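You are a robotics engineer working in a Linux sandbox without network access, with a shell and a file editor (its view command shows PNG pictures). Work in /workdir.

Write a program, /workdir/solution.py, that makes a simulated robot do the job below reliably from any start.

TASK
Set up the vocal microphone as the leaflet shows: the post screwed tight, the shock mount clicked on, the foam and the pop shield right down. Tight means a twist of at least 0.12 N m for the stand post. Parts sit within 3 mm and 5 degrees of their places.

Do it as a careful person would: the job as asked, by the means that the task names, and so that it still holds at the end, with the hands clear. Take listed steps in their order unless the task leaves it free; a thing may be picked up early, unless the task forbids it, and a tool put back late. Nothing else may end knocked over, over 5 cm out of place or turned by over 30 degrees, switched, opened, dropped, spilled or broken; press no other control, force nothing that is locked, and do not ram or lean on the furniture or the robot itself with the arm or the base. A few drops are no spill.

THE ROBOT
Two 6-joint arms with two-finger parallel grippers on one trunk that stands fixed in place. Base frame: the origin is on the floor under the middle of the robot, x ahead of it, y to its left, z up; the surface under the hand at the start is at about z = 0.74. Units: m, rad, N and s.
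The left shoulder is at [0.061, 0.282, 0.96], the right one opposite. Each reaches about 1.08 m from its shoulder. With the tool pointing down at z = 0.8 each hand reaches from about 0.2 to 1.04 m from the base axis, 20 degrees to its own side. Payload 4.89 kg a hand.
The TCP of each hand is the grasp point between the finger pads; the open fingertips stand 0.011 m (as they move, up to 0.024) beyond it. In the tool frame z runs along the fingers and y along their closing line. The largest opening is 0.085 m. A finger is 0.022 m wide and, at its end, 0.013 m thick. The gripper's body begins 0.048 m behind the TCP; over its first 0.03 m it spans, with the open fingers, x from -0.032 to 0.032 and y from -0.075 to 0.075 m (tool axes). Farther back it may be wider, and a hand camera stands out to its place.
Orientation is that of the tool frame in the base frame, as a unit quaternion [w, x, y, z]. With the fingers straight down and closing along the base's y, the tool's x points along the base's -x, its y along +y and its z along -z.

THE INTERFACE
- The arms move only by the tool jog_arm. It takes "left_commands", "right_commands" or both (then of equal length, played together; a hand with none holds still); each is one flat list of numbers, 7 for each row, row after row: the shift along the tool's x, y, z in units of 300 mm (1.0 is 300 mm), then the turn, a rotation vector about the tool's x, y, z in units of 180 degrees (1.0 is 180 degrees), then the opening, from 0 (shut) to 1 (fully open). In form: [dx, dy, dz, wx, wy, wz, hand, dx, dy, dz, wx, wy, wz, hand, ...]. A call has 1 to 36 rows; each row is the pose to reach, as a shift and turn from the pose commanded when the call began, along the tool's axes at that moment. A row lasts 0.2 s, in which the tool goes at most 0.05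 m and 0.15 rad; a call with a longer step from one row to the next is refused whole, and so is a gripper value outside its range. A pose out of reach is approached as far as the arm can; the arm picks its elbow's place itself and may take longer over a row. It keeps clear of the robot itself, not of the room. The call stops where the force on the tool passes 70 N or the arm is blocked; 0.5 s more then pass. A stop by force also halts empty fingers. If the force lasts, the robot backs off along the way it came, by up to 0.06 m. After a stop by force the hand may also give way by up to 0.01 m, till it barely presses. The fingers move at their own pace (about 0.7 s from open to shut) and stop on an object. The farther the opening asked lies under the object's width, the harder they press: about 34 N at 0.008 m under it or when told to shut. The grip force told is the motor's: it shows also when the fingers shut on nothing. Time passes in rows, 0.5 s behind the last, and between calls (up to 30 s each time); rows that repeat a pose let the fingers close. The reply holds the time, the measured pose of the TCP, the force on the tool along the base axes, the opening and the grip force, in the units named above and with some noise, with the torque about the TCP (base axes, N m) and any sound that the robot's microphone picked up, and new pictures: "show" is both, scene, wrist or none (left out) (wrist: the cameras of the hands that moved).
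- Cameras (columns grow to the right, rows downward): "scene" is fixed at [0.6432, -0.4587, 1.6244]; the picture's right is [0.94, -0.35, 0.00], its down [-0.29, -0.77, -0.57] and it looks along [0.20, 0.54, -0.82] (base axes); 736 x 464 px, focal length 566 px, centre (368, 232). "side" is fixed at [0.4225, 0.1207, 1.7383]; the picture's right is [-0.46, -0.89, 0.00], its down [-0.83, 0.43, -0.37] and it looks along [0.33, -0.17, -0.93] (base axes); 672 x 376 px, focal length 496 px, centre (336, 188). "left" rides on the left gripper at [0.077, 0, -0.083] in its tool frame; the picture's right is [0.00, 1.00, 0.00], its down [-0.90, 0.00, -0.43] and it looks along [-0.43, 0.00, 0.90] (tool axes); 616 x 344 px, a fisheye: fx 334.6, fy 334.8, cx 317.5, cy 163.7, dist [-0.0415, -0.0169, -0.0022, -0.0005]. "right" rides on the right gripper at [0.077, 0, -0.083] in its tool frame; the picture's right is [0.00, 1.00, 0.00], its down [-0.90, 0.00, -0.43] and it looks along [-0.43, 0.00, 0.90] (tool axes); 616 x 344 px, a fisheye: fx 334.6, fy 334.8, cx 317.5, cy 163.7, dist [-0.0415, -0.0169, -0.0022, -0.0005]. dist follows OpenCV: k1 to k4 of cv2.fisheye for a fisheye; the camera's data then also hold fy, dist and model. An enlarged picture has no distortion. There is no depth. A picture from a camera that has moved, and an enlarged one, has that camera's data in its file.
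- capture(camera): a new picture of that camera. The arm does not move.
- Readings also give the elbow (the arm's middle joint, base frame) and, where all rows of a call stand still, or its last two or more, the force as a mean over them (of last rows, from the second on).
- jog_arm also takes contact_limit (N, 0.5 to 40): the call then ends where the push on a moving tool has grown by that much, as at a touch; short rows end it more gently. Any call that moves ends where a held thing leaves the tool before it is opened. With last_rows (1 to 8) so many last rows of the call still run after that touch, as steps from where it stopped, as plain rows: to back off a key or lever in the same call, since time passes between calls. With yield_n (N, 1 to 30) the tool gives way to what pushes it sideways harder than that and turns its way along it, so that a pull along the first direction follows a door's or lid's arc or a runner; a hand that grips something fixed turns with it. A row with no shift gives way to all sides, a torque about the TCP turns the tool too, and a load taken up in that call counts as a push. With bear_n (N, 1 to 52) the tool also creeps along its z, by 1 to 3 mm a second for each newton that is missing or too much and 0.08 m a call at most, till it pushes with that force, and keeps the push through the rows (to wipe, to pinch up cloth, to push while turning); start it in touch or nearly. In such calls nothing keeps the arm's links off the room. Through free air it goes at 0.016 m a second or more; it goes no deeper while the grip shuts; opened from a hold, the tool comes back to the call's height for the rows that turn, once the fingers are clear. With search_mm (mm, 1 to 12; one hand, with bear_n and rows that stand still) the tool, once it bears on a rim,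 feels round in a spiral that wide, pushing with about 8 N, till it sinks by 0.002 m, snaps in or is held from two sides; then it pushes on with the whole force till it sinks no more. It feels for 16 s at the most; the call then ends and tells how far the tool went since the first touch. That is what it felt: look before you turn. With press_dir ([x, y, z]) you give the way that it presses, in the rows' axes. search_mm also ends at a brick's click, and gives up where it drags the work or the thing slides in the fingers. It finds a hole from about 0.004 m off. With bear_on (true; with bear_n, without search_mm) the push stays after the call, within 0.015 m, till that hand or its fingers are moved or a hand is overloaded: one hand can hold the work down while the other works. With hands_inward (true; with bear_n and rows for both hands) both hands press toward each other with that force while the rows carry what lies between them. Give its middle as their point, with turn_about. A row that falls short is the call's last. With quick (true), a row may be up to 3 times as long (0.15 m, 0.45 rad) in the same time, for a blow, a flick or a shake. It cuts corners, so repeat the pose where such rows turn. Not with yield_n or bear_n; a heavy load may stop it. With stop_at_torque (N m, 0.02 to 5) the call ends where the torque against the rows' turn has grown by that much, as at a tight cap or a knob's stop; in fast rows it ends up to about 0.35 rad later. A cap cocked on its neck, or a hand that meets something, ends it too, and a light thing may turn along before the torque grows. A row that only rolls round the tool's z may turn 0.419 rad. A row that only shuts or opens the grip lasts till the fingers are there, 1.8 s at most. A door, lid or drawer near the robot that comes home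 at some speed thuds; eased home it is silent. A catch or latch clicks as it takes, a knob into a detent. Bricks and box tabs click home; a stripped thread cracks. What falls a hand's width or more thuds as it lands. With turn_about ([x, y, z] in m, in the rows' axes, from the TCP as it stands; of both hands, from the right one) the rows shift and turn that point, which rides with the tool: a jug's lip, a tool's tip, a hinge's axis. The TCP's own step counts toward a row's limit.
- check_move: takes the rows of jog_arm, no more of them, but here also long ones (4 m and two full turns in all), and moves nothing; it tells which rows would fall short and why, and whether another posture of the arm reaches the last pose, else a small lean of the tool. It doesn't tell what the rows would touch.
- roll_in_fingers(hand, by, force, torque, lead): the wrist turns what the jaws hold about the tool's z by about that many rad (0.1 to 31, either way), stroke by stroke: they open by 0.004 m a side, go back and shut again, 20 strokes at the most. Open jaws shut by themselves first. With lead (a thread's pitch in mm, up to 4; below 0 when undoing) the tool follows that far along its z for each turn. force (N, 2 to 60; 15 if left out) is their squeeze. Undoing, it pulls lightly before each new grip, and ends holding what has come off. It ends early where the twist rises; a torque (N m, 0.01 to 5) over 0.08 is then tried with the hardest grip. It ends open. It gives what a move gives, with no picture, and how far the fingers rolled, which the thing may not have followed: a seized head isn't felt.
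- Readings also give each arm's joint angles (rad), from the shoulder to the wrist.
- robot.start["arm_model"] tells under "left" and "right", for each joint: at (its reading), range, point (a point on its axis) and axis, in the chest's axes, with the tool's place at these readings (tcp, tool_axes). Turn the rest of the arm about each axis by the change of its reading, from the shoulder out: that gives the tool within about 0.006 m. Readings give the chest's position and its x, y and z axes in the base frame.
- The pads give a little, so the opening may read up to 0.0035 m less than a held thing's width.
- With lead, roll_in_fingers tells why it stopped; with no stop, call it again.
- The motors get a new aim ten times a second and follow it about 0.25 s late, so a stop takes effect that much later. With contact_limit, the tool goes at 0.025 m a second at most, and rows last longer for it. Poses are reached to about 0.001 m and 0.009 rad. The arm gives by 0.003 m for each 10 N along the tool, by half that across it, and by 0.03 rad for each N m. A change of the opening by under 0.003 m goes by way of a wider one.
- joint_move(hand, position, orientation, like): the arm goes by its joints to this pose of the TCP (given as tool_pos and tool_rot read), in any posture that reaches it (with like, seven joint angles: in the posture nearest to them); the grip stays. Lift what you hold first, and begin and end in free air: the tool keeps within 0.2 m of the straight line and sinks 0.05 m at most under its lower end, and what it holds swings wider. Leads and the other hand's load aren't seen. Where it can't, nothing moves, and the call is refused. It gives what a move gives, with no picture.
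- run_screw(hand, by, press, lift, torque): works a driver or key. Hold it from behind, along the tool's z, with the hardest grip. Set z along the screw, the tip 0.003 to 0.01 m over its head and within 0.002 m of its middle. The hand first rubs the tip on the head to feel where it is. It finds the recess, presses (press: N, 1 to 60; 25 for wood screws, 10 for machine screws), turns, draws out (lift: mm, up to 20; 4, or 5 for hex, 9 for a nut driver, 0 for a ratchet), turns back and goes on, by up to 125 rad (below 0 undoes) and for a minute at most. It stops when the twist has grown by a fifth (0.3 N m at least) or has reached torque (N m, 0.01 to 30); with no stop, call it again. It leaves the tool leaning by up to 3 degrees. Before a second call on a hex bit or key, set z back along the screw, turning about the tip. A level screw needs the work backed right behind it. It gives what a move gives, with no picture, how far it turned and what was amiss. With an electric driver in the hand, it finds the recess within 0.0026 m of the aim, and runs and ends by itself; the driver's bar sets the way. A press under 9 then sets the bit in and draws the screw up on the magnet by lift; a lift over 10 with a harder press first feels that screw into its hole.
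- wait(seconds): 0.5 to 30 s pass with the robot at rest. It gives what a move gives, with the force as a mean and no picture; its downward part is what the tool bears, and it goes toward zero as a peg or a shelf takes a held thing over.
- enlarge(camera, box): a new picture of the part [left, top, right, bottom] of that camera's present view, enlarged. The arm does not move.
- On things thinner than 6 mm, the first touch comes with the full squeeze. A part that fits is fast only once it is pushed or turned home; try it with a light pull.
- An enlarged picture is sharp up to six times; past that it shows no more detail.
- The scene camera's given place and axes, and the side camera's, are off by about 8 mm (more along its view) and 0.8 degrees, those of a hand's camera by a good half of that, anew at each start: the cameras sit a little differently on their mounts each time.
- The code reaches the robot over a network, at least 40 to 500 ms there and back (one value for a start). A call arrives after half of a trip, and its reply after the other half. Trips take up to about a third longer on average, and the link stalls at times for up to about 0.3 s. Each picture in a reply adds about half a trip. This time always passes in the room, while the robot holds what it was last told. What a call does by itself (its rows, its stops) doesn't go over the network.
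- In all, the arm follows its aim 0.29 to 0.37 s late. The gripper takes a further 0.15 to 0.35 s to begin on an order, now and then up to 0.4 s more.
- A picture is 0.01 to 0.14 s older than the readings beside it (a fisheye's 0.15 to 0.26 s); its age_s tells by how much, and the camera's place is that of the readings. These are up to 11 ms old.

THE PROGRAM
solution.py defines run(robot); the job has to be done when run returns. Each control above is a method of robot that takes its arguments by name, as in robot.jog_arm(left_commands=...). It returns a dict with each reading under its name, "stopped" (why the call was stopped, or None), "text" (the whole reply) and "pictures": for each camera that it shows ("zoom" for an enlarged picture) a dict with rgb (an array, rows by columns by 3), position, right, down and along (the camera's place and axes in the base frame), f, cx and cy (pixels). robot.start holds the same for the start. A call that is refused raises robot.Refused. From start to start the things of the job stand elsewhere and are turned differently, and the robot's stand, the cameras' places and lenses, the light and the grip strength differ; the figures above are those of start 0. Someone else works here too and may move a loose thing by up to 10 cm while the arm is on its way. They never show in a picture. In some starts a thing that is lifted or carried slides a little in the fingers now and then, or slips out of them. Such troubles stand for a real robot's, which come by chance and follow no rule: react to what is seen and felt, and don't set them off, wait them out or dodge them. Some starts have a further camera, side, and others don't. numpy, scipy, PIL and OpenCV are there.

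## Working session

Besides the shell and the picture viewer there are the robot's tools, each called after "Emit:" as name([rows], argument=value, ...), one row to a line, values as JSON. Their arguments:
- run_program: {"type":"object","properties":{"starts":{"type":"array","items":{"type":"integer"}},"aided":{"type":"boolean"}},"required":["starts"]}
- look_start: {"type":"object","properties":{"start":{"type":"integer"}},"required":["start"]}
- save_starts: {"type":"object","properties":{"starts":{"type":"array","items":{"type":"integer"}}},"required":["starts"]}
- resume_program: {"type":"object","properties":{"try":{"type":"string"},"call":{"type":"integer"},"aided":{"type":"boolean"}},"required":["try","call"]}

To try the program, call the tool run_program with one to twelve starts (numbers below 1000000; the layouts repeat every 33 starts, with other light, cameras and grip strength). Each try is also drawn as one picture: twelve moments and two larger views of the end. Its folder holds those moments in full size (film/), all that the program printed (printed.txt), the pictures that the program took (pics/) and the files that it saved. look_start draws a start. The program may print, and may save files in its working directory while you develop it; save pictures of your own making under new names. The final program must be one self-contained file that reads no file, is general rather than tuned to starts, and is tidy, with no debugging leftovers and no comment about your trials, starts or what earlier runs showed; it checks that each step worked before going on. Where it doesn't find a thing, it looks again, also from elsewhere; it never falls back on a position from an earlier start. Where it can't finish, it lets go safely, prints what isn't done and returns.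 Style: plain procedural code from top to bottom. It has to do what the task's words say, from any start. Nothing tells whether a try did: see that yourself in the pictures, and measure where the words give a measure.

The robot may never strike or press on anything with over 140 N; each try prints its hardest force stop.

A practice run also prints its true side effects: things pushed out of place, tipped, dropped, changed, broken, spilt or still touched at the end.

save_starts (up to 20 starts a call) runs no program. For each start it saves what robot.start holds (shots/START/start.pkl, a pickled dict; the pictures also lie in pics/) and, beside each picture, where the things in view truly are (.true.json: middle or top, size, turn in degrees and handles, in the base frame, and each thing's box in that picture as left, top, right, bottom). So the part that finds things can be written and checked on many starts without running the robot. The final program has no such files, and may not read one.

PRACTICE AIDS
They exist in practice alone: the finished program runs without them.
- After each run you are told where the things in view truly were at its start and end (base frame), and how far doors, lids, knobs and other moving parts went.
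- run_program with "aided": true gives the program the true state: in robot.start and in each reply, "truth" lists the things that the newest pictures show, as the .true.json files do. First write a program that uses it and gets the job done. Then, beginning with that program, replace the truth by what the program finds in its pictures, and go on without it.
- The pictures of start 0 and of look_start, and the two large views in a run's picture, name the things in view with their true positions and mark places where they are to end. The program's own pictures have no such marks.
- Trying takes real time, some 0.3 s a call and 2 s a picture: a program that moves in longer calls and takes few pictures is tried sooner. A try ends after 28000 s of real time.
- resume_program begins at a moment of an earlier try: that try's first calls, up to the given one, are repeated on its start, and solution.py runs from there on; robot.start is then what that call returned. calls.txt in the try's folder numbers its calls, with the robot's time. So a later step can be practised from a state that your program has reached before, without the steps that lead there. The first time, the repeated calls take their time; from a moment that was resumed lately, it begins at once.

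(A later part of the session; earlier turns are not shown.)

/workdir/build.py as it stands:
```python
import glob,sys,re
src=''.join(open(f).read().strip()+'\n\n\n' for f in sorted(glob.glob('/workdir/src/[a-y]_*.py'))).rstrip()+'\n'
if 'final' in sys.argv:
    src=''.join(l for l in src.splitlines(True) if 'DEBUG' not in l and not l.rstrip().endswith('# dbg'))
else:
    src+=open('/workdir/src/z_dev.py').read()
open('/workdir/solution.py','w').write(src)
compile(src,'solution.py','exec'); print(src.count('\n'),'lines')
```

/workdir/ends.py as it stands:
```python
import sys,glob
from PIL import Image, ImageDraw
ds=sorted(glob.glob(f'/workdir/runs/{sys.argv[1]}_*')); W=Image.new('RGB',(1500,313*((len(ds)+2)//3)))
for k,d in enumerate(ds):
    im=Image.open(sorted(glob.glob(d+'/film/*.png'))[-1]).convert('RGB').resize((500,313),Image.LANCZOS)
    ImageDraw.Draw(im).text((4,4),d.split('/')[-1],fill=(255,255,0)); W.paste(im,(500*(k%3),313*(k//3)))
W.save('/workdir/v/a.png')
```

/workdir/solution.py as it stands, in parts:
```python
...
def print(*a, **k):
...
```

```bash
cd /workdir && python build.py final && awk 'length>120{print FILENAME": "FNR}' solution.py; grep -n -i -E 'debug|dbg|open\(|pickle|truth|trial|start [0-9]|runs?/' solution.py; python - <<'EOF'
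import ast,re,collections
s=open('/workdir/solution.py').read(); t=ast.parse(s)
names=collections.Counter(re.findall(r'[A-Za-z_][A-Za-z_0-9]*',s))
for n in t.body:
    if isinstance(n,(ast.FunctionDef,ast.ClassDef)) and names[n.name]<2: print('unused',n.name)
    if isinstance(n,ast.Assign):
        for x in ast.walk(n):
            if isinstance(x,ast.Name) and isinstance(x.ctx,ast.Store) and names[x.id]<2: print('unused',x.id)
    if isinstance(n,(ast.Import,ast.ImportFrom)):
        for a in n.names:
            if names[a.asname or a.name]<2: print('unused import',a.name)
    if isinstance(n,ast.FunctionDef):
        st={x.id for x in ast.walk(n) if isinstance(x,ast.Name) and isinstance(x.ctx,ast.Store)}|{a.arg for a in n.args.args}
        ld={x.id for x in ast.walk(n) if isinstance(x,ast.Name) and isinstance(x.ctx,ast.Load)}
        if st-ld-{'_'}: print(n.name,'unused locals',st-ld-{'_'})
EOF
cat src/b_shapes.py src/c_arm.py
```

```text
1837 lines
unused run

# ---------------------------------------------------------------- shapes

def turned(outline, creases=(), frame=np.eye(4)):
    """A solid of revolution from its (radius, height) outline in mm, bottom first.
    The corners numbered in creases show as lines."""
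    outline = np.array(outline, float)
    radius, low, high = outline[:, 0].max(), outline[:, 1].min(), outline[:, 1].max()
    section = np.float32(np.r_[outline, outline[::-1] * [-1, 1]])
    depth = [[-cv2.pointPolygonTest(section, (r, z), True) for r in np.arange(radius + 30)]
             for z in np.arange(low - 30, high + 30)]
    return SimpleNamespace(outline=outline * MM, creases=creases, depth=np.array(depth) * MM,
                           low=(low - 30) * MM, frame=frame, middle=UP * (low + high) / 2 * MM,
                           half=np.array([radius, radius, (high - low) / 2]) * MM)


def block(middle, size):
    """A box, in mm."""
    return SimpleNamespace(outline=None, frame=frame_of(np.array(middle) * MM), middle=np.zeros(3),
                           half=np.array(size) * MM / 2)


def placed(shape, frame):
    return [SimpleNamespace(**{**vars(piece), 'frame': frame @ piece.frame}) for piece in shape]


def corners_of(shape):
    corners = []
    for piece in shape:
        if piece.outline is None:
            corners.append(to_world(piece.frame, lattice(*[(-1, 1)] * 3).reshape(-1, 3) * piece.half))
        else:
            rings = piece.outline[:, :1, None] * level_directions(16) + piece.outline[:, 1:, None] * UP
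            corners.append(to_world(piece.frame, rings.reshape(-1, 3)))
    return np.concatenate(corners)


def distance_to(shape, points):
    """The signed distance from each point to the surface of a list of pieces."""
    result = np.ones(points.shape[:-1])
    for piece in shape:
        local = to_local(piece.frame, points)
        if piece.outline is None:
            over = np.abs(local) - piece.half
            gap = norm(np.maximum(over, 0), axis=-1) + np.minimum(over.max(-1), 0)
        else:
            row, col = (local[..., 2] - piece.low) / MM, np.hypot(local[..., 0], local[..., 1]) / MM
            i, j = np.clip(row, 0, len(piece.depth) - 1), np.minimum(col, piece.depth.shape[1] - 1)
            gap = ndimage.map_coordinates(piece.depth, [i, j], order=1) + np.hypot(row - i, col - j) * MM
        result = np.minimum(result, gap)
    return result


def surface_points(shape, spacing=5 * MM):
    points = [np.zeros((0, 3))]
    for piece in shape:
        grid = lattice(*(np.linspace(-h, h, int(2 * h / spacing) + 2) for h in piece.half)).reshape(-1, 3)
        grid = to_world(piece.frame, grid + piece.middle)
        points.append(grid[np.abs(distance_to([piece], grid)) <= spacing / 2])
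    return np.concatenate(points)


def ray_gap(shape, points, eye, start=1.5 * MM):
    """How closely the line from each point to the eye passes the shape; below zero it runs through it."""
    sight, length = unit(eye - points), norm(eye - points, axis=1)
    gap = np.ones(len(points))
    for piece in shape:
        radius, offset = norm(piece.half) + 3 * MM, to_world(piece.frame, piece.middle) - points
        nearest = (offset * sight).sum(1)
        near = (norm(offset - sight * nearest[:, None], axis=1) < radius) & (nearest + radius > start)
        if near.any():
            first = np.maximum(nearest[near] - radius, start)
            steps = np.linspace(first, np.minimum(nearest[near] + radius, length[near]), 32)
            samples = points[near] + sight[near] * steps[..., None]
            gap[near] = np.minimum(gap[near], distance_to([piece], samples).min(0))
    return gap


def line_points(a, b, spacing):
    count = max(1, round(norm(b - a) / spacing))
    return a + np.outer((np.arange(count) + 0.5) / count, b - a), np.tile(unit(b - a), (count, 1))


def piece_lines(piece, eye, spacing):
    """Points and tangents of the lines that a piece may show to the eye, in its own frame."""
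    if piece.outline is None:
        corners = np.unique(lattice(*[(-1, 1)] * 3).reshape(-1, 3) * piece.half + 0.0, axis=0)
        return [line_points(a, b, spacing) for a, b in combinations(corners, 2) if (a != b).sum() == 1]
    outline, lines = piece.outline, []
    normals = unit(np.diff(outline, axis=0)[:, ::-1] * [1, -1])
    bearing = np.arctan2(eye[1], eye[0])
    # A face of the outline looks at the eye where slope * cos(angle) exceeds its level.
    slope, level = normals[:, 0] * np.hypot(*eye[:2]), (normals * (outline[:-1] - [0, eye[2]])).sum(1)
    for k, (radius, height) in enumerate(outline[:-1]):
        if abs(level[k]) < slope[k]:
            for angle in bearing + np.arccos(level[k] / slope[k]) * np.array([-1, 1]):
                a, b = (np.array([r * np.cos(angle), r * np.sin(angle), z]) for r, z in outline[k:k + 2])
                lines.append(line_points(a, b, spacing))
        if radius > 0:
            angles = np.linspace(0, 2 * np.pi, max(12, round(2 * np.pi * radius / spacing)), endpoint=False)
            before, after = (slope[face] * np.cos(angles) > level[face] for face in (k - 1, k))
            angles = bearing + angles[before | after if k in piece.creases else before != after]
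            c, s = np.cos(angles), np.sin(angles)
            lines.append((np.c_[radius * c, radius * s, height + 0 * c], np.c_[-s, c, 0 * c]))
    return lines


def visible_edges(shape, eye, spacing):
    """The edge points of a shape that the eye sees, and their normals across the line of sight."""
    points, tangents = [], []
    for piece in shape:
        for p, t in piece_lines(piece, to_local(piece.frame, eye), spacing):
            points.append(to_world(piece.frame, p))
            tangents.append(t @ piece.frame[:3, :3].T)
    points = np.concatenate(points)
    across = np.cross(np.concatenate(tangents), unit(eye - points))
    seen = (norm(across, axis=1) > 0.15) & (ray_gap(shape, points, eye) > -0.3 * MM)
    return points[seen], unit(across[seen])


# ---------------------------------------------------------------- the parts
#
# tint, tint_at: the kind of surface a part shows, and at what height. mark: a piece that tells its spin.
# on, seat: what it goes on, and where. depth: how far it slides to get there. push: the force for that.
# top: the height at which fingertips press it home, and their opening.

def grip(height, width, pitches, stand_offs, facing=0, cost=0):
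    """A way to hold a part: across its axis at a height, the tool pitched from straight down that axis."""
    return SimpleNamespace(height=height * MM, width=width * MM, pitches=np.array(pitches) * DEGREE,
                           stand_offs=np.array(stand_offs) * MM, facing=facing * DEGREE, cost=cost)


BASE = SimpleNamespace(
    name='base', tint='dark', tint_at=0.012, on=None,
    shape=[turned([(0, 0), (70, 0), (70, 8), (68, 10.5), (55, 14), (35, 18.5), (14, 21), (4.6, 21), (4.6, 32),
                   (3.8, 33), (0, 33)], creases=(9,)),
           block((-57, 0, 24.9), (15.5, 23, 17.8)), block((-57, 0, 33.8), (5.8, 11.8, 0))],
    mark=turned([(0, 16), (9.5, 16), (9.5, 34), (0, 34)], creases=(2,), frame=frame_of((-0.057, 0, 0))))
POST = SimpleNamespace(
    name='post', tint='metal', tint_at=0.038, mark=None,
    shape=[turned([(0, 0), (11, 0), (11, 16), (8, 19), (8, 60), (4.9, 60), (4.9, 74.5), (3.6, 76), (0, 76)],
                  creases=(4,))],
    on=BASE, seat=frame_of((0, 0, 0.021)), depth=0.012, push=6, top=None,
    grips=[grip(46, 16, [0], [0]), grip(42, 16, range(30, 136, 15), [0, 8, 16, 19], cost=1),
           grip(31, 16, [75, 90, 105], [16, 19], cost=5), grip(8, 22, [75, 90, 105], [16, 19], cost=6),
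           grip(68, 9.8, [0, 30, 90], [17, 20], cost=9)])
MOUNT = SimpleNamespace(
    name='shock mount', tint='dark', tint_at=0.035, mark=None,
    shape=[turned([(0, 0), (12, 0), (12, 18), (23, 21), (23, 31), (29.5, 31), (29.5, 43), (23, 43), (23, 52),
                   (19.5, 52), (19.5, 24), (0, 24)])],
    on=POST, seat=frame_of((0, 0, 0.06)), depth=0.016, push=18, top=(0.052, 0.03),
    grips=[grip(37, 59, range(0, 181, 15), [2, 9])])
MIC = SimpleNamespace(
    name='microphone', tint='dark', tint_at=0.1, mark=None,
    shape=[turned([(0, 0), (17, 0), (19, 2), (19, 57), (19, 62), (19, 78), (19, 112), (16.5, 120), (11, 124.5),
                   (0, 125.5)], creases=(3, 4, 5))],
    on=MOUNT, seat=frame_of((0, 0, 0.0232)), depth=0.028, push=6, top=(0.1255, 0.0),
    grips=[grip(95, 38, [0, 15, 30], [0]), grip(66, 38, range(45, 136, 15), [0, 8, 13]),
           *(grip(height, 38, range(45, 136, 15), [0, 8, 13], cost=2) for height in (98, 40, 15))])
FOAM = SimpleNamespace(
    name='foam', tint='orange', tint_at=0.035, mark=None,
    shape=[turned([(0, 55), (19.5, 55), (19.5, 0), (28, 0), (28, 55.5), (26.3, 61.5), (21, 66), (11, 68.3), (0, 69)],
                  creases=(2,))],
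    on=MIC, seat=frame_of((0, 0, 0.071)), depth=0.055, push=6, top=(0.069, 0.0),
    grips=[grip(38, 56, range(0, 181, 15), [2, 9])])
NECK = turned([(0, 60), (3, 60), (3, 144), (0, 144)])
SHIELD = SimpleNamespace(
    name='pop shield', tint='dark', tint_at=0.0, mark=NECK,
    shape=[turned([(0, -1), (35, -1), (35, -4), (40, -4), (40, 4), (35, 4), (35, 1), (0, 1)],
                  frame=motion((0, 0, 0.184), (0, np.pi / 2, 0))),
           NECK, block((0, 0, 41.8), (12.6, 15.4, 39.4)), block((0, 0, 11), (4, 11, 22))],
    on=BASE, seat=frame_of((-0.057, 0, 0.016)), depth=0.018, push=6, top=None,
    grips=[grip(184, 8, range(0, 91, 15), [35], facing=90), grip(46, 16, [60, 75, 90], [8, 21], cost=3),
           grip(46, 13.5, [60, 75, 90], [8, 19], facing=90, cost=3),
           *(grip(height, 6, [90], [15, 21], cost=6) for height in (80, 105, 130))])
SHIELD_HOLDER = [block((0, 0, 10.5), (26, 32, 21))]
PARTS = [BASE, SHIELD, FOAM, MIC, MOUNT, POST]
STEPS = [POST, MOUNT, MIC, FOAM, SHIELD]

# ---------------------------------------------------------------- the arms

SIDE = dict(left=1, right=-1)
OTHER = dict(left='right', right='left')
UPPER_ARM, FOREARM, WRIST_SIDE, WRIST_STEP, WRIST_TO_TCP = 0.425, 0.3922, 0.1333, 0.0997, 0.2417
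JOINT_LOW = np.array([-1.5, -0.9, 0.3, -0.6, 0.45, -2.9])
JOINT_HIGH = np.array([1.5, 1.7, 2.5, 4.2, 2.7, 2.9])
FULL_OPENING = 0.085
CAMERA_AT = np.array([0.077, 0, -0.083])
HOUSING = [block((0, 0, -72), (44, 156, 48)), block((0, 68, -42), (32, 18, 16)), block((0, -68, -42), (32, 18, 16)),
           turned([(0, -240), (40, -240), (40, -85), (32, -55), (0, -55)]), block((-45, 0, -107), (24, 44, 40))]
CAMERA_BOX = [block((70, 0, -103), (64, 46, 50))]
# No hand goes where the robot's trunk is, or where the amplifier may stand on its right.
KEEP_OUT = [block((0, 0, 1000), (320, 2000, 2000)), block((300, -900, 600), (640, 560, 1200))]


def cross(a, b):
    return np.array([a[1] * b[2] - a[2] * b[1], a[2] * b[0] - a[0] * b[2], a[0] * b[1] - a[1] * b[0]])


def shoulder_of(hand):
    return np.array([0.06, 0.42 * SIDE[hand], 0.96])


def joints_for(hand, tool):
    """Pan, lift, elbow, wrist pitch, wrist yaw and roll for a tool pose, elbow up;
    an elbow angle of zero means out of reach."""
    x, y, z = tool[:3, :3].T
    wrist = tool[:3, 3] - WRIST_TO_TCP * z - shoulder_of(hand)
    pan = np.arctan2(wrist[1], wrist[0]) + SIDE[hand] * np.arcsin(min(1, WRIST_SIDE / norm(wrist[:2])))
    out, across = np.array([np.cos(pan), np.sin(pan), 0]), np.array([-np.sin(pan), np.cos(pan), 0])
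    step = unit(cross(z, across))
    wrist = wrist - WRIST_STEP * step
    span = np.hypot(wrist @ out, wrist[2])
    elbow = np.arccos(np.clip((span ** 2 - UPPER_ARM ** 2 - FOREARM ** 2) / (2 * UPPER_ARM * FOREARM), -1, 1))
    lift = np.arctan2(wrist @ out, wrist[2]) - np.arctan2(FOREARM * np.sin(elbow), UPPER_ARM + FOREARM * np.cos(elbow))
    pitch = np.arctan2(step[2], step @ out) + lift + elbow
    return np.array([pan, lift, elbow, pitch, np.arccos(np.clip(z @ across, -1, 1)), np.arctan2(step @ y, -step @ x)])


def arm_chain(hand, joints):
    """The tool pose for joint angles, and the corners of the arm from the shoulder to the wrist."""
    pan, lift, elbow, pitch, yaw, roll = joints
    out, across = np.array([np.cos(pan), np.sin(pan), 0]), np.array([-np.sin(pan), np.cos(pan), 0])
    shoulder, inward = shoulder_of(hand), -SIDE[hand] * WRIST_SIDE * across
    bend = shoulder + UPPER_ARM * (np.sin(lift) * out + np.cos(lift) * UP)
    end = bend + FOREARM * (np.sin(lift + elbow) * out + np.cos(lift + elbow) * UP)
    step = np.cos(pitch - lift - elbow) * out + np.sin(pitch - lift - elbow) * UP
    wrist = end + inward + WRIST_STEP * step
    z = np.cos(yaw) * across + np.sin(yaw) * cross(across, step)
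    x = np.sin(roll) * cross(step, z) - np.cos(roll) * step
    tool = frame_of(wrist + WRIST_TO_TCP * z, np.array([x, cross(z, x), z]).T)
    return tool, np.array([shoulder + inward, bend + inward, bend, end, end + inward, wrist])


def joint_margin(joints):
    return min((joints - JOINT_LOW).min(), (JOINT_HIGH - joints).min())


def arm_balls(corners):
    """Centres of balls of 7 cm radius that cover an arm's links."""
    return np.concatenate([np.linspace(a, b, int(norm(b - a) / 0.06) + 2)[1:] for a, b in zip(corners, corners[1:])])


def tip_reach(opening):
    """How far the fingertips stand beyond the TCP."""
    return 0.024 - 0.013 * (opening / FULL_OPENING) ** 2


def fingers(opening):
    side, tip = opening / 2 / MM, tip_reach(opening) / MM
    return [piece for sign in (1, -1) for piece in (block((0, sign * (side + 6.5), tip - 22), (22, 13, 44)),
                                                    block((0, sign * (side + 17), tip - 54), (38, 32, 24)))]
```

```bash
cd /workdir && cat src/f_search.py src/g_clutter.py; python ends.py 065
```

```text
# ---------------------------------------------------------------- searching for a part

FREE = [0.02, 0.02, 0.02, 0.3, 0.3, 0.3]
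FLAT = [0.02, 0.02, 1e-5, 1e-5, 1e-5, 0.3]
# The share of a part's edges that the pictures must confirm to end the search, and to count as found.
SURE_SHARE, LEAST_SHARE = 0.6, 0.45


def add_search_maps(view):
    """Adds how well each pixel suits each kind of surface, and where edges of eight directions lie near."""
    tone, sharp = cv2.GaussianBlur(view.tone, (0, 0), 2), cv2.GaussianBlur(view.tone, (0, 0), 1)
    red, green, blue = cv2.split(tone - np.median(tone[::8, ::8], axis=(0, 1)) / 2)
    grey = tone.mean(2)
    light = grey - np.percentile(grey[::8, ::8], 75)
    neutral = np.clip((0.7 - np.ptp([red, green, blue], axis=0)) / 0.2, 0, 1)
    busy = cv2.morphologyEx(sharp.mean(2), cv2.MORPH_GRADIENT, np.ones((15, 15)))
    tints = dict(orange=np.clip((tone[..., 0] - tone[..., 1] - 0.35) / 0.2, 0, 1),
                 dark=np.clip((-light - 0.25) / 0.25, 0, 1) * neutral,
                 metal=np.clip((busy - 0.1) / 0.15, 0, 1) * np.clip((light + 1.1) / 0.3, 0, 1) * neutral)
    view.tints = {name: np.uint8(255 * np.dstack([tint * view.mask, view.mask])) for name, tint in tints.items()}
    dx, dy = (np.array(cv2.split(cv2.Sobel(sharp, -1, *order, scale=1 / 8))) for order in ((1, 0), (0, 1)))
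    xx, xy, yy = (dx * dx).sum(0), (dx * dy).sum(0), (dy * dy).sum(0)
    strengths = [np.uint8(127 * ((xx * c * c + 2 * xy * c * s + yy * s * s) / (xx + yy + 0.03 ** 2)) ** 3)
                 for c, s, _ in np.float32(level_directions(16)[:8])]
    view.edges = {}
    for radius in (2, 4):
        disc = cv2.getStructuringElement(cv2.MORPH_ELLIPSE, (2 * radius + 1, 2 * radius + 1))
        near = np.float32([cv2.dilate(strength, disc) for strength in strengths])
        view.edges[radius] = np.pad(np.int8((near - 0.6 * near.mean(0)) * view.mask), ((0, 0), (1, 1), (1, 1)))


def edge_way(right, down):
    """Which of the eight directions an edge with this normal in the picture has."""
    return np.round(np.arctan2(down, right) * (8 / np.pi)).astype(int) & 7


def outline_templates(piece, count):
    """A turned piece's edge points and normals as seen from every tenth degree off its axis."""
    templates = []
    for angle in np.clip(np.arange(19) * 10, 1, 179) * DEGREE:
        eye = piece.middle + 0.4 * np.array([np.sin(angle), 0, np.cos(angle)])
        points, normals = visible_edges(placed([piece], inv(piece.frame)), eye, 2 * MM)
        pick = np.linspace(0, len(points) - 1, count).astype(int)
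        templates.append(np.r_[points[pick], points[pick] + MM * normals[pick]] - piece.middle)
    return np.float32(templates)


def match(views, radius, templates, centres, axes):
    """Scores many guesses of a turned piece's centre and axis against the pictures' edges."""
    total, count, half = np.zeros(len(centres)), np.full(len(centres), 1.5), templates.shape[1] // 2
    for view in views:
        seen, edges = sample(view.mask, project(view, centres)) > 0.5, view.edges[radius]
        for chunk in np.array_split(np.flatnonzero(seen), len(centres) // 4000 + 1):
            centre, z = np.float32(to_local(view.frame, centres[chunk])), np.float32(axes[chunk] @ view.frame[:3, :3])
            y = unit(np.cross(centre, z))
            angle = np.arccos(np.clip(-(unit(centre) * z).sum(1), -1, 1))
            local = templates[np.round(angle / (10 * DEGREE)).astype(int)] @ np.stack([np.cross(y, z), y, z], 1)
            local += centre[:, None]
            u, v = (local[..., k] / local[..., 2] * np.float32(view.focal) for k in (0, 1))
            way = edge_way(u[:, half:] - u[:, :half], v[:, half:] - v[:, :half])
            col = np.clip(u[:, :half] + np.float32(view.centre[0] + 1.5), 0, edges.shape[2] - 1).astype(int)
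            row = np.clip(v[:, :half] + np.float32(view.centre[1] + 1.5), 0, edges.shape[1] - 1).astype(int)
            total[chunk] += edges[way, row, col].mean(1)
        count += seen
    return total / count


def guesses(cell, views, part, axes, gaps, others):
    """Centres and axes for a part's main piece at which the pictures show its colour,
    with its lowest point within the gaps above the ground."""
    piece = part.shape[0]
    radii, heights = (piece.outline - [0, part.tint_at]).T
    drops = -(np.outer(axes[:, 2], heights) - np.outer(np.sqrt(1 - axes[:, 2] ** 2), radii)).min(1)
    levels = np.arange(TABLE_TOP + drops.min() + gaps[0], BOARD_TOP + drops.max() + gaps[1] + 5 * MM, 5 * MM)
    spots = lattice(*(np.arange(a, b, 5 * MM) for a, b in zip(WORK_LOW, WORK_HIGH)), levels).reshape(-1, 3)
    sums = sum(sample(view.tints[part.tint], project(view, spots)) / np.float32(255) for view in views)
    votes = np.minimum(sums[:, 0] / (sums[:, 1] + 1), 0.75)
    spots, votes = spots[votes > 0.55], votes[votes > 0.55]
    free = distance_to(others, spots) > 4 * MM
    spots, votes = spots[free], votes[free]
    gap = np.float32(spots[:, 2] - ground_at(cell, spots))[:, None] - np.float32(drops)
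    pairs = np.flatnonzero((gap > gaps[0]) & (gap < gaps[1]))
    i, j = np.divmod(pairs[::len(pairs) // 1200000 + 1], len(axes))
    return spots[i] + axes[j] * (piece.middle[2] - part.tint_at), axes[j], votes[i]


def best_guesses(views, piece, centres, axes, votes):
    """The few best distinct guesses, each sharpened by a local search, as frames of the piece."""
    keep = np.argsort(-match(views, 4, outline_templates(piece, 14), centres, axes) * votes)[:15000]
    centres, axes, templates = centres[keep], axes[keep], outline_templates(piece, 48)
    scores = match(views, 4, templates, centres, axes) * votes[keep]
    least, rng, frames = 0.6 * max(scores.max(), 0), np.random.default_rng(0), []
    while len(frames) < 5 and scores.max() > least:
        centre, axis = centres[scores.argmax()], axes[scores.argmax()]
        scores[(norm(centres - centre, axis=1) < 0.015) & (axes @ axis > 0.85)] = 0
        for size in (1, 0.7, 0.4, 0.25):
            shifts, leans = rng.normal(size=(2, 300, 3)) * size * (np.arange(300) > 0)[:, None]
            near, ways = centre + shifts * 2.5 * MM, unit(axis + leans * 0.08)
            local = match(views, 2, templates, near, ways)
            centre, axis = near[local.argmax()], ways[local.argmax()]
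        frames.append((local.max(), along_axis(centre, axis) @ frame_of(-piece.middle)))
    frames.sort(key=lambda entry: -entry[0])
    return [frame for score, frame in frames[:3] if score > 0.75 * frames[0][0]]


def best_spin(views, part, frame):
    """The part's pose from that of its main piece: spun until its mark lies on the pictures' edges."""
    poses = np.array([frame @ spun(angle * DEGREE) @ inv(part.shape[0].frame) for angle in range(360)])
    marks = poses @ part.mark.frame @ frame_of(part.mark.middle)
    return poses[match(views, 2, outline_templates(part.mark, 48), marks[:, :3, 3], marks[:, :3, 2]).argmax()]


def scan(views, shape, pose, others, pivot, ranges, spread):
    """Fits a shape that may have shifted along the pivot frame's x and z and swung about its y,
    each within its range."""
    lever = norm(to_local(pivot, surface_points(placed(shape, pose))), axis=1).max()
    xs, zs, swings = (np.linspace(low, high, int((high - low) / step) + 1)
                      for (low, high), step in zip(ranges, (1.5 * MM, 1.5 * MM, 2 * MM / lever)))
    shifts, scores = lattice(xs, [0], zs)[:, 0, :, None] @ pivot[:3, :3].T, np.zeros((len(swings), len(xs), len(zs)))
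    for view in views:
        points, normals = clear_edges(view, placed(shape, pose), others, 4 * MM)
        ends, edges = to_local(pivot, np.array([points, points + MM * normals])), view.edges[2]
        for k, swing in enumerate(swings if len(points) > 5 else []):
            points, tips = to_world(pivot @ motion(turn=(0, swing, 0)), ends)
            way = edge_way(*(project(view, tips) - project(view, points)).T)
            pixels = np.clip(project(view, points + shifts) + 1.5, 0, np.array(edges.shape[:0:-1]) - 1).astype(int)
            scores[k] += edges[way, pixels[..., 1], pixels[..., 0]].mean(-1)
    peaks = np.argwhere(scores == ndimage.maximum_filter(scores, 3))
    best = fit(views, shape, pose, others, pivot, spread, 4 * MM)
    for k, i, j in peaks[np.argsort(-scores[tuple(peaks.T)])[:3]]:
        start = pivot @ motion((xs[i], 0, zs[j]), (0, swings[k], 0)) @ inv(pivot) @ pose
        found = fit(views, shape, start, others, pivot, spread, 3 * MM)
        if found[1] > best[1] + 0.02:
            best = found
    return best


def settle(cell, views, part, pose, others, reach):
    """Fits a loose part; one that stands about upright on the ground is set quite upright."""
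    others = others + placed([block((0, 0, -7), np.r_[2 * BOARD_HALF / MM, 10])], cell.board)
    pivot = pose @ frame_of(to_world(part.shape[0].frame, part.shape[0].middle))
    pose, share, count = fit(views, part.shape, pose, others, pivot, FREE, reach)
    foot, corners = np.r_[pose[:2, 3], ground_at(cell, pose[:3, 3])], corners_of(placed(part.shape, pose))
    sunk = ground_at(cell, corners).min() - corners[:, 2].min()
    if part is not SHIELD and tilt_of(pose) < 4 * DEGREE and abs(pose[2, 3] - foot[2]) < 3 * MM:
        pose = motion(foot, UP * np.arctan2(pose[1, 0], pose[0, 0]))
        pose, share, count = fit(views, part.shape, pose, others, pose, FLAT, 2 * MM)
    elif 0.5 * MM < sunk < 6 * MM:
        # Its shadow draws the fit of a lying part into the ground.
        pose = fit(views, part.shape, raised(pose, sunk), others, frame_of(pose[:3, 3]), FLAT, 2 * MM)[0]
    return pose, share * (sunk < 6 * MM), count


def search(cell, views, part, others):
    """Looks for a part all over the table: as it usually stands, lying, leaning, and on top of something."""
    piece, best, ways = part.shape[0], (None, 0.0, 0), directions(400)
    usual = (level_directions(24), (0.138, 0.150)) if part is SHIELD else (UP[None], (-3 * MM, 3 * MM))
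    lying, resting = (np.abs(ways[:, 2]) < 0.25) | (np.abs(ways[:, 2]) > 0.95), (-3 * MM, 6 * MM)
    for axes, gaps in (usual, (ways[lying], resting), (ways[~lying], resting), (ways[lying], (6 * MM, 0.06))):
        centres, axes, votes = guesses(cell, views, part, axes, gaps, others)
        for frame in best_guesses(views, piece, centres, axes, votes) if len(votes) else []:
            pose = frame @ inv(piece.frame)
            if part.mark:
                pose = best_spin(views, part, fit(views, [piece], pose, others, frame, FREE, 3 * MM)[0] @ piece.frame)
            best = max(best, settle(cell, views, part, pose, others, 3 * MM), key=share_of)
        if best[1] > SURE_SHARE:
            break
    return best

# ---------------------------------------------------------------- other things on the table

SYNTHESISER_HEIGHT, SHEET_HEIGHT = 0.066, 0.27


def triangulate_features(views):
    """Points at which at least three pictures show the same feature."""
    found = [crossings(views[k], views[m], *rays)[0] for (k, m), rays in match_features(views, 0.004).items()]
    points, sources = np.concatenate(found), np.repeat(np.arange(len(found)), list(map(len, found)))
    return points[[len(set(sources[near])) >= 3 for near in cKDTree(points).query_ball_point(points, 3 * MM)]]


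def thinned(points, spacing):
    return points[np.unique(np.round(points / spacing), axis=0, return_index=True)[1]]


def covered_table(cell, views):
    """Points on top of the things over patches where no picture shows the bare table."""
    step = 5 * MM
    front, back = cell.board[0, 3] - BOARD_HALF[0], cell.board[0, 3] + BOARD_HALF[0]
    plane = lattice(np.arange(front, 1.2, step), np.arange(-0.62, 0.62, step), [TABLE_TOP])[:, :, 0]
    beyond = (np.abs(to_local(cell.board, plane)[..., :2]) - BOARD_HALF).max(-1)
    bare, count = 0, 0
    for view in views:
        pixels = project(view, plane)
        seen, tone = sample(view.mask, pixels) > 0.99, sample(cv2.GaussianBlur(view.tone, (0, 0), 2), pixels)
        rim = seen & (beyond > 0.01) & (beyond < 0.06)
        if rim.sum() > 200:
            # Where the picture is burnt out, it says little.
            say = seen * np.where(sample(view.rgb, pixels).min(2) > 240, 0.05, 1)
            tone = tone - np.median(tone[rim], axis=0)
            bare = bare + say * ((np.ptp(tone, axis=2) < 0.16) & (np.abs(tone.mean(2)) < 0.45))
            count = count + say
    by_part = np.any([distance_to(standing_shapes(cell), plane + UP * z) < 0.022 for z in (0.01, 0.04, 0.07)], axis=0)
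    covered = ndimage.binary_closing((bare <= 0.2 * count) & (beyond > 0.01) & ~by_part, np.ones((2, 2)))
    covered = ndimage.binary_opening(covered, np.ones((7, 7)))
    # Beside the board stands the synthesiser; behind it stand sheets that lean back.
    behind = covered & (plane[..., 0] > back)
    heights = np.where(behind, np.minimum(2.2 * step * np.cumsum(behind, axis=0), SHEET_HEIGHT), SYNTHESISER_HEIGHT)
    return plane[covered] + np.outer(heights[covered], UP)


def hidden_sheet(cell, points, top):
    """Points that continue a sheet behind a part whose top leans on it, and which hides it there."""
    near = points[(norm(points - top, axis=1) < 0.17) & (points[:, 0] > cell.board[0, 3] + BOARD_HALF[0])]
    if len(near) >= 12:
        a, b, c = near[cell.rng.integers(len(near), size=(3, 400))]
        normals = unit(np.cross(b - a, c - a))
        on_plane = np.abs(((near[:, None] - a) * normals).sum(2)) < 3 * MM
        behind_top = (np.abs(((top - a) * normals).sum(1)) < 0.02) & (np.abs(normals[:, 0]) > 0.7)
        flat = near[on_plane[:, np.argmax(on_plane.sum(0) * behind_top)]]
        if len(flat) >= 12 and behind_top.any():
            axes = np.linalg.svd(flat - flat.mean(0))[2]
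            patch = lattice(*[np.linspace(-0.12, 0.12, 31)] * 2).reshape(-1, 2) + axes[:2] @ (top - flat.mean(0))
            patch = flat.mean(0) + patch @ axes[:2]
            return patch[(patch[:, 2] > TABLE_TOP) & (np.abs(patch[:, 1] - top[1]) < 0.06)]
    return np.zeros((0, 3))


def find_clutter(cell, views):
    """Points that fill the things which are no parts of the job, and the board's edge."""
    points = thinned(triangulate_features(views), 8 * MM)
    height = points[:, 2] - ground_at(cell, points)
    keep = (height > 5 * MM) & (height < 0.3) & (distance_to(standing_shapes(cell), points) > 0.012)
    points, low = points[keep], height[keep] < 0.015
    bodies = points[~low][(cdist(points[~low], points[~low]) < 0.06).sum(1) >= 4]
    i, j = np.nonzero(cdist(bodies, bodies) < 0.1)
    tops = thinned(np.r_[np.linspace(bodies[i], bodies[j], 7).reshape(-1, 3), covered_table(cell, views)], 0.01)
    columns = np.linspace(tops, tops * [1, 1, 0] + UP * TABLE_TOP, 15).reshape(-1, 3)
    corners = to_world(cell.board, np.c_[BOARD_HALF * [[1, 1], [1, -1], [-1, -1], [-1, 1]], np.zeros(4)])
    rim = np.linspace(corners, np.roll(corners, 1, 0), 60).reshape(-1, 3)
    sheets = [hidden_sheet(cell, bodies, to_world(cell.poses[part.name], 2 * part.shape[0].middle)) for part in PARTS
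              if part.name in cell.poses and 20 * DEGREE < tilt_of(cell.poses[part.name]) < 70 * DEGREE]
    return np.concatenate([points[low], tops, thinned(columns, 0.02), rim, *sheets])
```

View /workdir/v/a.png

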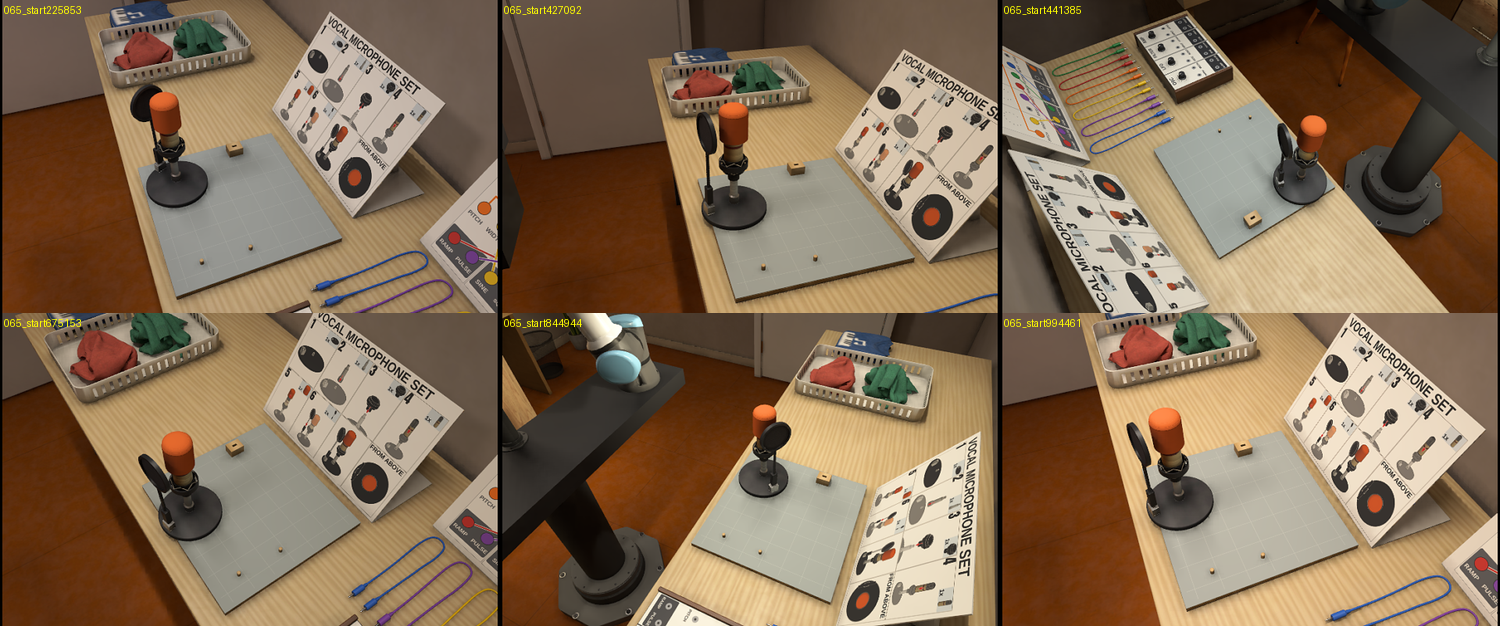

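```bash
cd /workdir && cp solution.py final_066.py && cp -r src src_bak_066 && md5sum solution.py
```

```text
8ee7ec47b727b9fb2a8fbaadc3091f8f  solution.py
```

Emit:
run_program(starts=[518166,138305,684787,666145,440101,583061])

```text
start 518166: the program ran to its end; ended at 620 s after 238 calls; force stops 0; side effects: none; picture: runs/066_start518166/film.png
truly, at the start (base frame, m): round stand base middle [0.661, 0.019, 0.769], turned 12.0 degrees; vocal microphone middle [0.89, -0.209, 0.762], turned 3.0 degrees; foam windscreen middle [0.868, 0.301, 0.768], turned 171.0 degrees; pop shield middle [0.8, 0.201, 0.864], turned -90.0 degrees; stand post middle [0.604, -0.14, 0.778], turned -29.0 degrees; shock mount middle [0.778, -0.17, 0.766], turned -79.0 degrees; synthesiser tuning knob middle [0.725, -0.287, 0.803], turned to -0.0 degrees (shut -135.0, open 135.0); synthesiser speed knob middle [0.725, -0.359, 0.803], turned to -0.0 degrees (shut -135.0, open 135.0); desk synthesiser middle [0.673, -0.395, 0.769], turned -90.0 degrees; synthesiser brightness knob middle [0.725, -0.431, 0.803], turned to -0.0 degrees (shut -135.0, open 135.0); purple patch plug middle [0.826, -0.273, 0.746], turned -93.0 degrees; blue patch plug middle [0.837, -0.217, 0.747], turned -85.0 degrees; synthesiser loudness knob middle [0.725, -0.503, 0.803], turned to -0.0 degrees (shut -135.0, open 135.0); red t-shirt middle [0.687, 0.721, 0.774]; blue patch plug middle [0.836, -0.241, 0.746], turned -91.0 degrees; purple patch plug middle [0.826, -0.307, 0.746], turned -90.0 degrees
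truly, at the end (base frame, m): round stand base middle [0.661, 0.018, 0.769], turned 12.0 degrees; vocal microphone middle [0.66, 0.018, 0.92], turned 62.0 degrees; foam windscreen middle [0.661, 0.018, 0.962], turned 108.0 degrees; pop shield middle [0.605, 0.007, 0.88], turned -168.0 degrees; stand post middle [0.661, 0.018, 0.811], turned 79.0 degrees; shock mount middle [0.661, 0.018, 0.859], turned -143.0 degrees
truly, parts that move: synthesiser tuning knob turns from -135 (shut) to 135 (open) degrees: -0 at the start, -0 to -0 on the way, -0 at the end; synthesiser speed knob turns from -135 (shut) to 135 (open) degrees: -0 at the start, -0 to -0 on the way, -0 at the end; synthesiser brightness knob turns from -135 (shut) to 135 (open) degrees: -0 at the start, -0 to -0 on the way, -0 at the end; synthesiser loudness knob turns from -135 (shut) to 135 (open) degrees: -0 at the start, -0 to -0 on the way, -0 at the end
The post is on.
The shock mount is on.
The microphone is on.
The foam is on.
The pop shield is on.

start 138305: the program ran to its end; ended at 628 s after 229 calls; force stops 0; side effects: none; picture: runs/066_start138305/film.png
truly, at the start (base frame, m): round stand base middle [0.598, 0.162, 0.769], turned -14.0 degrees; vocal microphone middle [0.877, 0.062, 0.814], turned 122.0 degrees; foam windscreen middle [0.842, -0.101, 0.78], turned -63.0 degrees; pop shield middle [0.787, 0.26, 0.864], turned -90.0 degrees; stand post middle [0.619, 0.046, 0.79], turned -19.0 degrees; shock mount middle [0.729, -0.094, 0.766], turned -76.0 degrees; synthesiser tuning knob middle [0.725, -0.237, 0.803], turned to -0.0 degrees (shut -135.0, open 135.0); synthesiser speed knob middle [0.725, -0.309, 0.803], turned to -0.0 degrees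 (shut -135.0, open 135.0); desk synthesiser middle [0.673, -0.345, 0.769], turned -90.0 degrees; synthesiser brightness knob middle [0.725, -0.381, 0.803], turned to -0.0 degrees (shut -135.0, open 135.0); blue patch plug middle [0.826, -0.187, 0.746], turned -90.0 degrees; blue patch plug middle [0.826, -0.153, 0.746], turned -90.0 degrees; purple patch plug middle [0.826, -0.223, 0.746], turned -90.0 degrees; purple patch plug middle [0.826, -0.257, 0.746], turned -90.0 degrees; synthesiser loudness knob middle [0.725, -0.453, 0.803], turned to -0.0 degrees (shut -135.0, open 135.0); yellow patch plug middle [0.826, -0.293, 0.746], turned -90.0 degrees
truly, at the end (base frame, m): round stand base middle [0.596, 0.164, 0.769], turned -14.0 degrees; vocal microphone middle [0.596, 0.163, 0.92], turned 126.0 degrees; foam windscreen middle [0.597, 0.163, 0.962], turned -122.0 degrees; pop shield middle [0.539, 0.178, 0.88], turned -13.0 degrees; stand post middle [0.596, 0.164, 0.811], turned 51.0 degrees; shock mount middle [0.596, 0.164, 0.859], turned -65.0 degrees
truly, parts that move: synthesiser tuning knob turns from -135 (shut) to 135 (open) degrees: -0 at the start, -0 to -0 on the way, -0 at the end; synthesiser speed knob turns from -135 (shut) to 135 (open) degrees: -0 at the start, -0 to -0 on the way, -0 at the end; synthesiser brightness knob turns from -135 (shut) to 135 (open) degrees: -0 at the start, -0 to -0 on the way, -0 at the end; synthesiser loudness knob turns from -135 (shut) to 135 (open) degrees: -0 at the start, -0 to -0 on the way, -0 at the end
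The post is on.
The shock mount is on.
The microphone is on.
The foam is on.
The pop shield is on.

start 684787: the program ran to its end; ended at 624 s after 239 calls; force stops 0; side effects: none; picture: runs/066_start684787/film.png
truly, at the start (base frame, m): round stand base middle [0.625, 0.136, 0.769], turned 136.0 degrees; vocal microphone middle [0.98, -0.083, 0.759], turned 73.0 degrees; foam windscreen middle [0.593, -0.091, 0.786], turned -109.0 degrees; pop shield middle [0.818, 0.191, 0.864], turned -94.0 degrees; stand post middle [0.695, -0.14, 0.778], turned -64.0 degrees; shock mount middle [0.755, -0.074, 0.778], turned 32.0 degrees; synthesiser tuning knob middle [0.725, -0.287, 0.803], turned to -0.0 degrees (shut -135.0, open 135.0); synthesiser speed knob middle [0.725, -0.359, 0.803], turned to -0.0 degrees (shut -135.0, open 135.0); desk synthesiser middle [0.673, -0.395, 0.769], turned -90.0 degrees; synthesiser brightness knob middle [0.725, -0.431, 0.803], turned to -0.0 degrees (shut -135.0, open 135.0); microphone work board middle [0.748, 0.049, 0.757], turned -94.0 degrees; blue patch plug middle [0.826, -0.203, 0.746], turned -90.0 degrees; blue patch plug middle [0.826, -0.237, 0.746], turned -90.0 degrees; purple patch plug middle [0.826, -0.273, 0.746], turned -90.0 degrees; synthesiser loudness knob middle [0.725, -0.503, 0.803], turned to -0.0 degrees (shut -135.0, open 135.0); purple patch plug middle [0.826, -0.307, 0.746], turned -90.0 degrees
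truly, at the end (base frame, m): round stand base middle [0.625, 0.136, 0.769], turned 136.0 degrees; vocal microphone middle [0.625, 0.136, 0.92], turned 162.0 degrees; foam windscreen middle [0.625, 0.137, 0.962], turned -93.0 degrees; pop shield middle [0.666, 0.096, 0.88], turned -43.0 degrees; stand post middle [0.625, 0.136, 0.811], turned -29.0 degrees; shock mount middle [0.625, 0.136, 0.859], turned 48.0 degrees
truly, parts that move: synthesiser tuning knob turns from -135 (shut) to 135 (open) degrees: -0 at the start, -0 to -0 on the way, -0 at the end; synthesiser speed knob turns from -135 (shut) to 135 (open) degrees: -0 at the start, -0 to -0 on the way, -0 at the end; synthesiser brightness knob turns from -135 (shut) to 135 (open) degrees: -0 at the start, -0 to -0 on the way, -0 at the end; synthesiser loudness knob turns from -135 (shut) to 135 (open) degrees: -0 at the start, -0 to -0 on the way, -0 at the end
The post is on.
The shock mount is on.
The microphone is on.
The foam is on.
The pop shield is on.

start 666145: the program ran to its end; ended at 746 s after 256 calls; force stops 0; side effects: none; picture: runs/066_start666145/film.png
truly, at the start (base frame, m): round stand base middle [0.632, 0.26, 0.769], turned 171.0 degrees; vocal microphone middle [0.909, 0.065, 0.814], turned 94.0 degrees; foam windscreen middle [0.645, 0.116, 0.786], turned -79.0 degrees; pop shield middle [0.792, 0.302, 0.864], turned -88.0 degrees; stand post middle [0.594, 0.037, 0.79], turned -149.0 degrees; shock mount middle [0.743, -0.043, 0.766], turned -174.0 degrees; synthesiser tuning knob middle [0.725, -0.187, 0.803], turned to -0.0 degrees (shut -135.0, open 135.0); synthesiser speed knob middle [0.725, -0.259, 0.803], turned to -0.0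 degrees (shut -135.0, open 135.0); microphone work board middle [0.736, 0.154, 0.757], turned -88.0 degrees; desk synthesiser middle [0.673, -0.295, 0.769], turned -90.0 degrees; blue patch plug middle [0.826, -0.103, 0.746], turned -90.0 degrees; blue patch plug middle [0.826, -0.137, 0.746], turned -90.0 degrees; synthesiser brightness knob middle [0.725, -0.331, 0.803], turned to -0.0 degrees (shut -135.0, open 135.0); purple patch plug middle [0.826, -0.173, 0.746], turned -90.0 degrees
truly, at the end (base frame, m): round stand base middle [0.633, 0.261, 0.769], turned 171.0 degrees; vocal microphone middle [0.633, 0.261, 0.92], turned 100.0 degrees; foam windscreen middle [0.634, 0.261, 0.962], turned -56.0 degrees; pop shield middle [0.691, 0.252, 0.88], turned -10.0 degrees; stand post middle [0.633, 0.261, 0.811], turned -168.0 degrees; shock mount middle [0.633, 0.261, 0.859], turned -166.0 degrees
truly, parts that move: synthesiser tuning knob turns from -135 (shut) to 135 (open) degrees: -0 at the start, -0 to -0 on the way, -0 at the end; synthesiser speed knob turns from -135 (shut) to 135 (open) degrees: -0 at the start, -0 to -0 on the way, -0 at the end; synthesiser brightness knob turns from -135 (shut) to 135 (open) degrees: -0 at the start, -0 to -0 on the way, -0 at the end; synthesiser loudness knob turns from -135 (shut) to 135 (open) degrees: -0 at the start, -0 to -0 on the way, -0 at the end
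The post is on.
The shock mount is on.
The microphone is on.
Trouble: the foam is no longer where it was
The foam is on.
The pop shield is on.

start 440101: the program ran to its end; ended at 682 s after 242 calls; force stops 0; side effects: none; picture: runs/066_start440101/film.png
truly, at the start (base frame, m): round stand base middle [0.645, 0.061, 0.769], turned 61.0 degrees; vocal microphone middle [0.892, -0.221, 0.762], turned 2.0 degrees; foam windscreen middle [0.859, 0.094, 0.786], turned 7.0 degrees; pop shield middle [0.8, 0.201, 0.864], turned -90.0 degrees; stand post middle [0.695, -0.167, 0.778], turned -145.0 degrees; shock mount middle [0.774, -0.122, 0.778], turned 0.0 degrees; synthesiser tuning knob middle [0.725, -0.287, 0.803], turned to -0.0 degrees (shut -135.0, open 135.0); synthesiser speed knob middle [0.725, -0.359, 0.803], turned to -0.0 degrees (shut -135.0, open 135.0); desk synthesiser middle [0.673, -0.395, 0.769], turned -90.0 degrees; synthesiser brightness knob middle [0.725, -0.431, 0.803], turned to -0.0 degrees (shut -135.0, open 135.0)
truly, at the end (base frame, m): round stand base middle [0.644, 0.061, 0.769], turned 60.0 degrees; vocal microphone middle [0.644, 0.061, 0.92], turned 128.0 degrees; foam windscreen middle [0.645, 0.062, 0.962], turned -21.0 degrees; pop shield middle [0.615, 0.01, 0.88], turned -120.0 degrees; stand post middle [0.644, 0.061, 0.811], turned -139.0 degrees; shock mount middle [0.644, 0.061, 0.859], turned 31.0 degrees
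truly, parts that move: synthesiser tuning knob turns from -135 (shut) to 135 (open) degrees: -0 at the start, -0 to -0 on the way, -0 at the end; synthesiser speed knob turns from -135 (shut) to 135 (open) degrees: -0 at the start, -0 to -0 on the way, -0 at the end; synthesiser brightness knob turns from -135 (shut) to 135 (open) degrees: -0 at the start, -0 to -0 on the way, -0 at the end; synthesiser loudness knob turns from -135 (shut) to 135 (open) degrees: -0 at the start, -0 to -0 on the way, -0 at the end
The post is on.
The shock mount is on.
The microphone is on.
The foam is on.
The pop shield is on.

start 583061: the program ran to its end; ended at 802 s after 281 calls; force stops 0; side effects: none; picture: runs/066_start583061/film.png
truly, at the start (base frame, m): round stand base middle [0.709, 0.054, 0.769], turned 95.0 degrees; vocal microphone middle [0.883, -0.028, 0.814], turned 6.0 degrees; foam windscreen middle [0.893, 0.113, 0.786], turned 35.0 degrees; pop shield middle [0.8, 0.201, 0.864], turned -90.0 degrees; stand post middle [0.619, -0.161, 0.778], turned 165.0 degrees; shock mount middle [0.69, -0.145, 0.766], turned 125.0 degrees; synthesiser tuning knob middle [0.725, -0.287, 0.803], turned to -0.0 degrees (shut -135.0, open 135.0); synthesiser speed knob middle [0.725, -0.359, 0.803], turned to -0.0 degrees (shut -135.0, open 135.0); desk synthesiser middle [0.673, -0.395, 0.769], turned -90.0 degrees; synthesiser brightness knob middle [0.725, -0.431, 0.803], turned to -0.0 degrees (shut -135.0, open 135.0); microphone work board middle [0.74, 0.055, 0.757], turned -90.0 degrees; blue patch plug middle [0.826, -0.203, 0.746], turned -90.0 degrees; blue patch plug middle [0.826, -0.237, 0.746], turned -90.0 degrees; purple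 patch plug middle [0.826, -0.273, 0.746], turned -90.0 degrees; purple patch plug middle [0.826, -0.307, 0.746], turned -90.0 degrees; synthesiser loudness knob middle [0.725, -0.503, 0.803], turned to -0.0 degrees (shut -135.0, open 135.0)
truly, at the end (base frame, m): round stand base middle [0.708, 0.054, 0.769], turned 95.0 degrees; vocal microphone middle [0.708, 0.054, 0.92], turned 11.0 degrees; foam windscreen middle [0.708, 0.055, 0.962], turned -6.0 degrees; pop shield middle [0.713, -0.005, 0.88], turned -85.0 degrees; stand post middle [0.708, 0.054, 0.811], turned 131.0 degrees; shock mount middle [0.708, 0.054, 0.859], turned 56.0 degrees
truly, parts that move: synthesiser tuning knob turns from -135 (shut) to 135 (open) degrees: -0 at the start, -0 to -0 on the way, -0 at the end; synthesiser speed knob turns from -135 (shut) to 135 (open) degrees: -0 at the start, -0 to -0 on the way, -0 at the end; synthesiser brightness knob turns from -135 (shut) to 135 (open) degrees: -0 at the start, -0 to -0 on the way, -0 at the end; synthesiser loudness knob turns from -135 (shut) to 135 (open) degrees: -0 at the start, -0 to -0 on the way, -0 at the end
The post is on.
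Trouble: the shock mount is no longer where it was
The shock mount is on.
The microphone is on.
The foam is on.
The pop shield is on.
```

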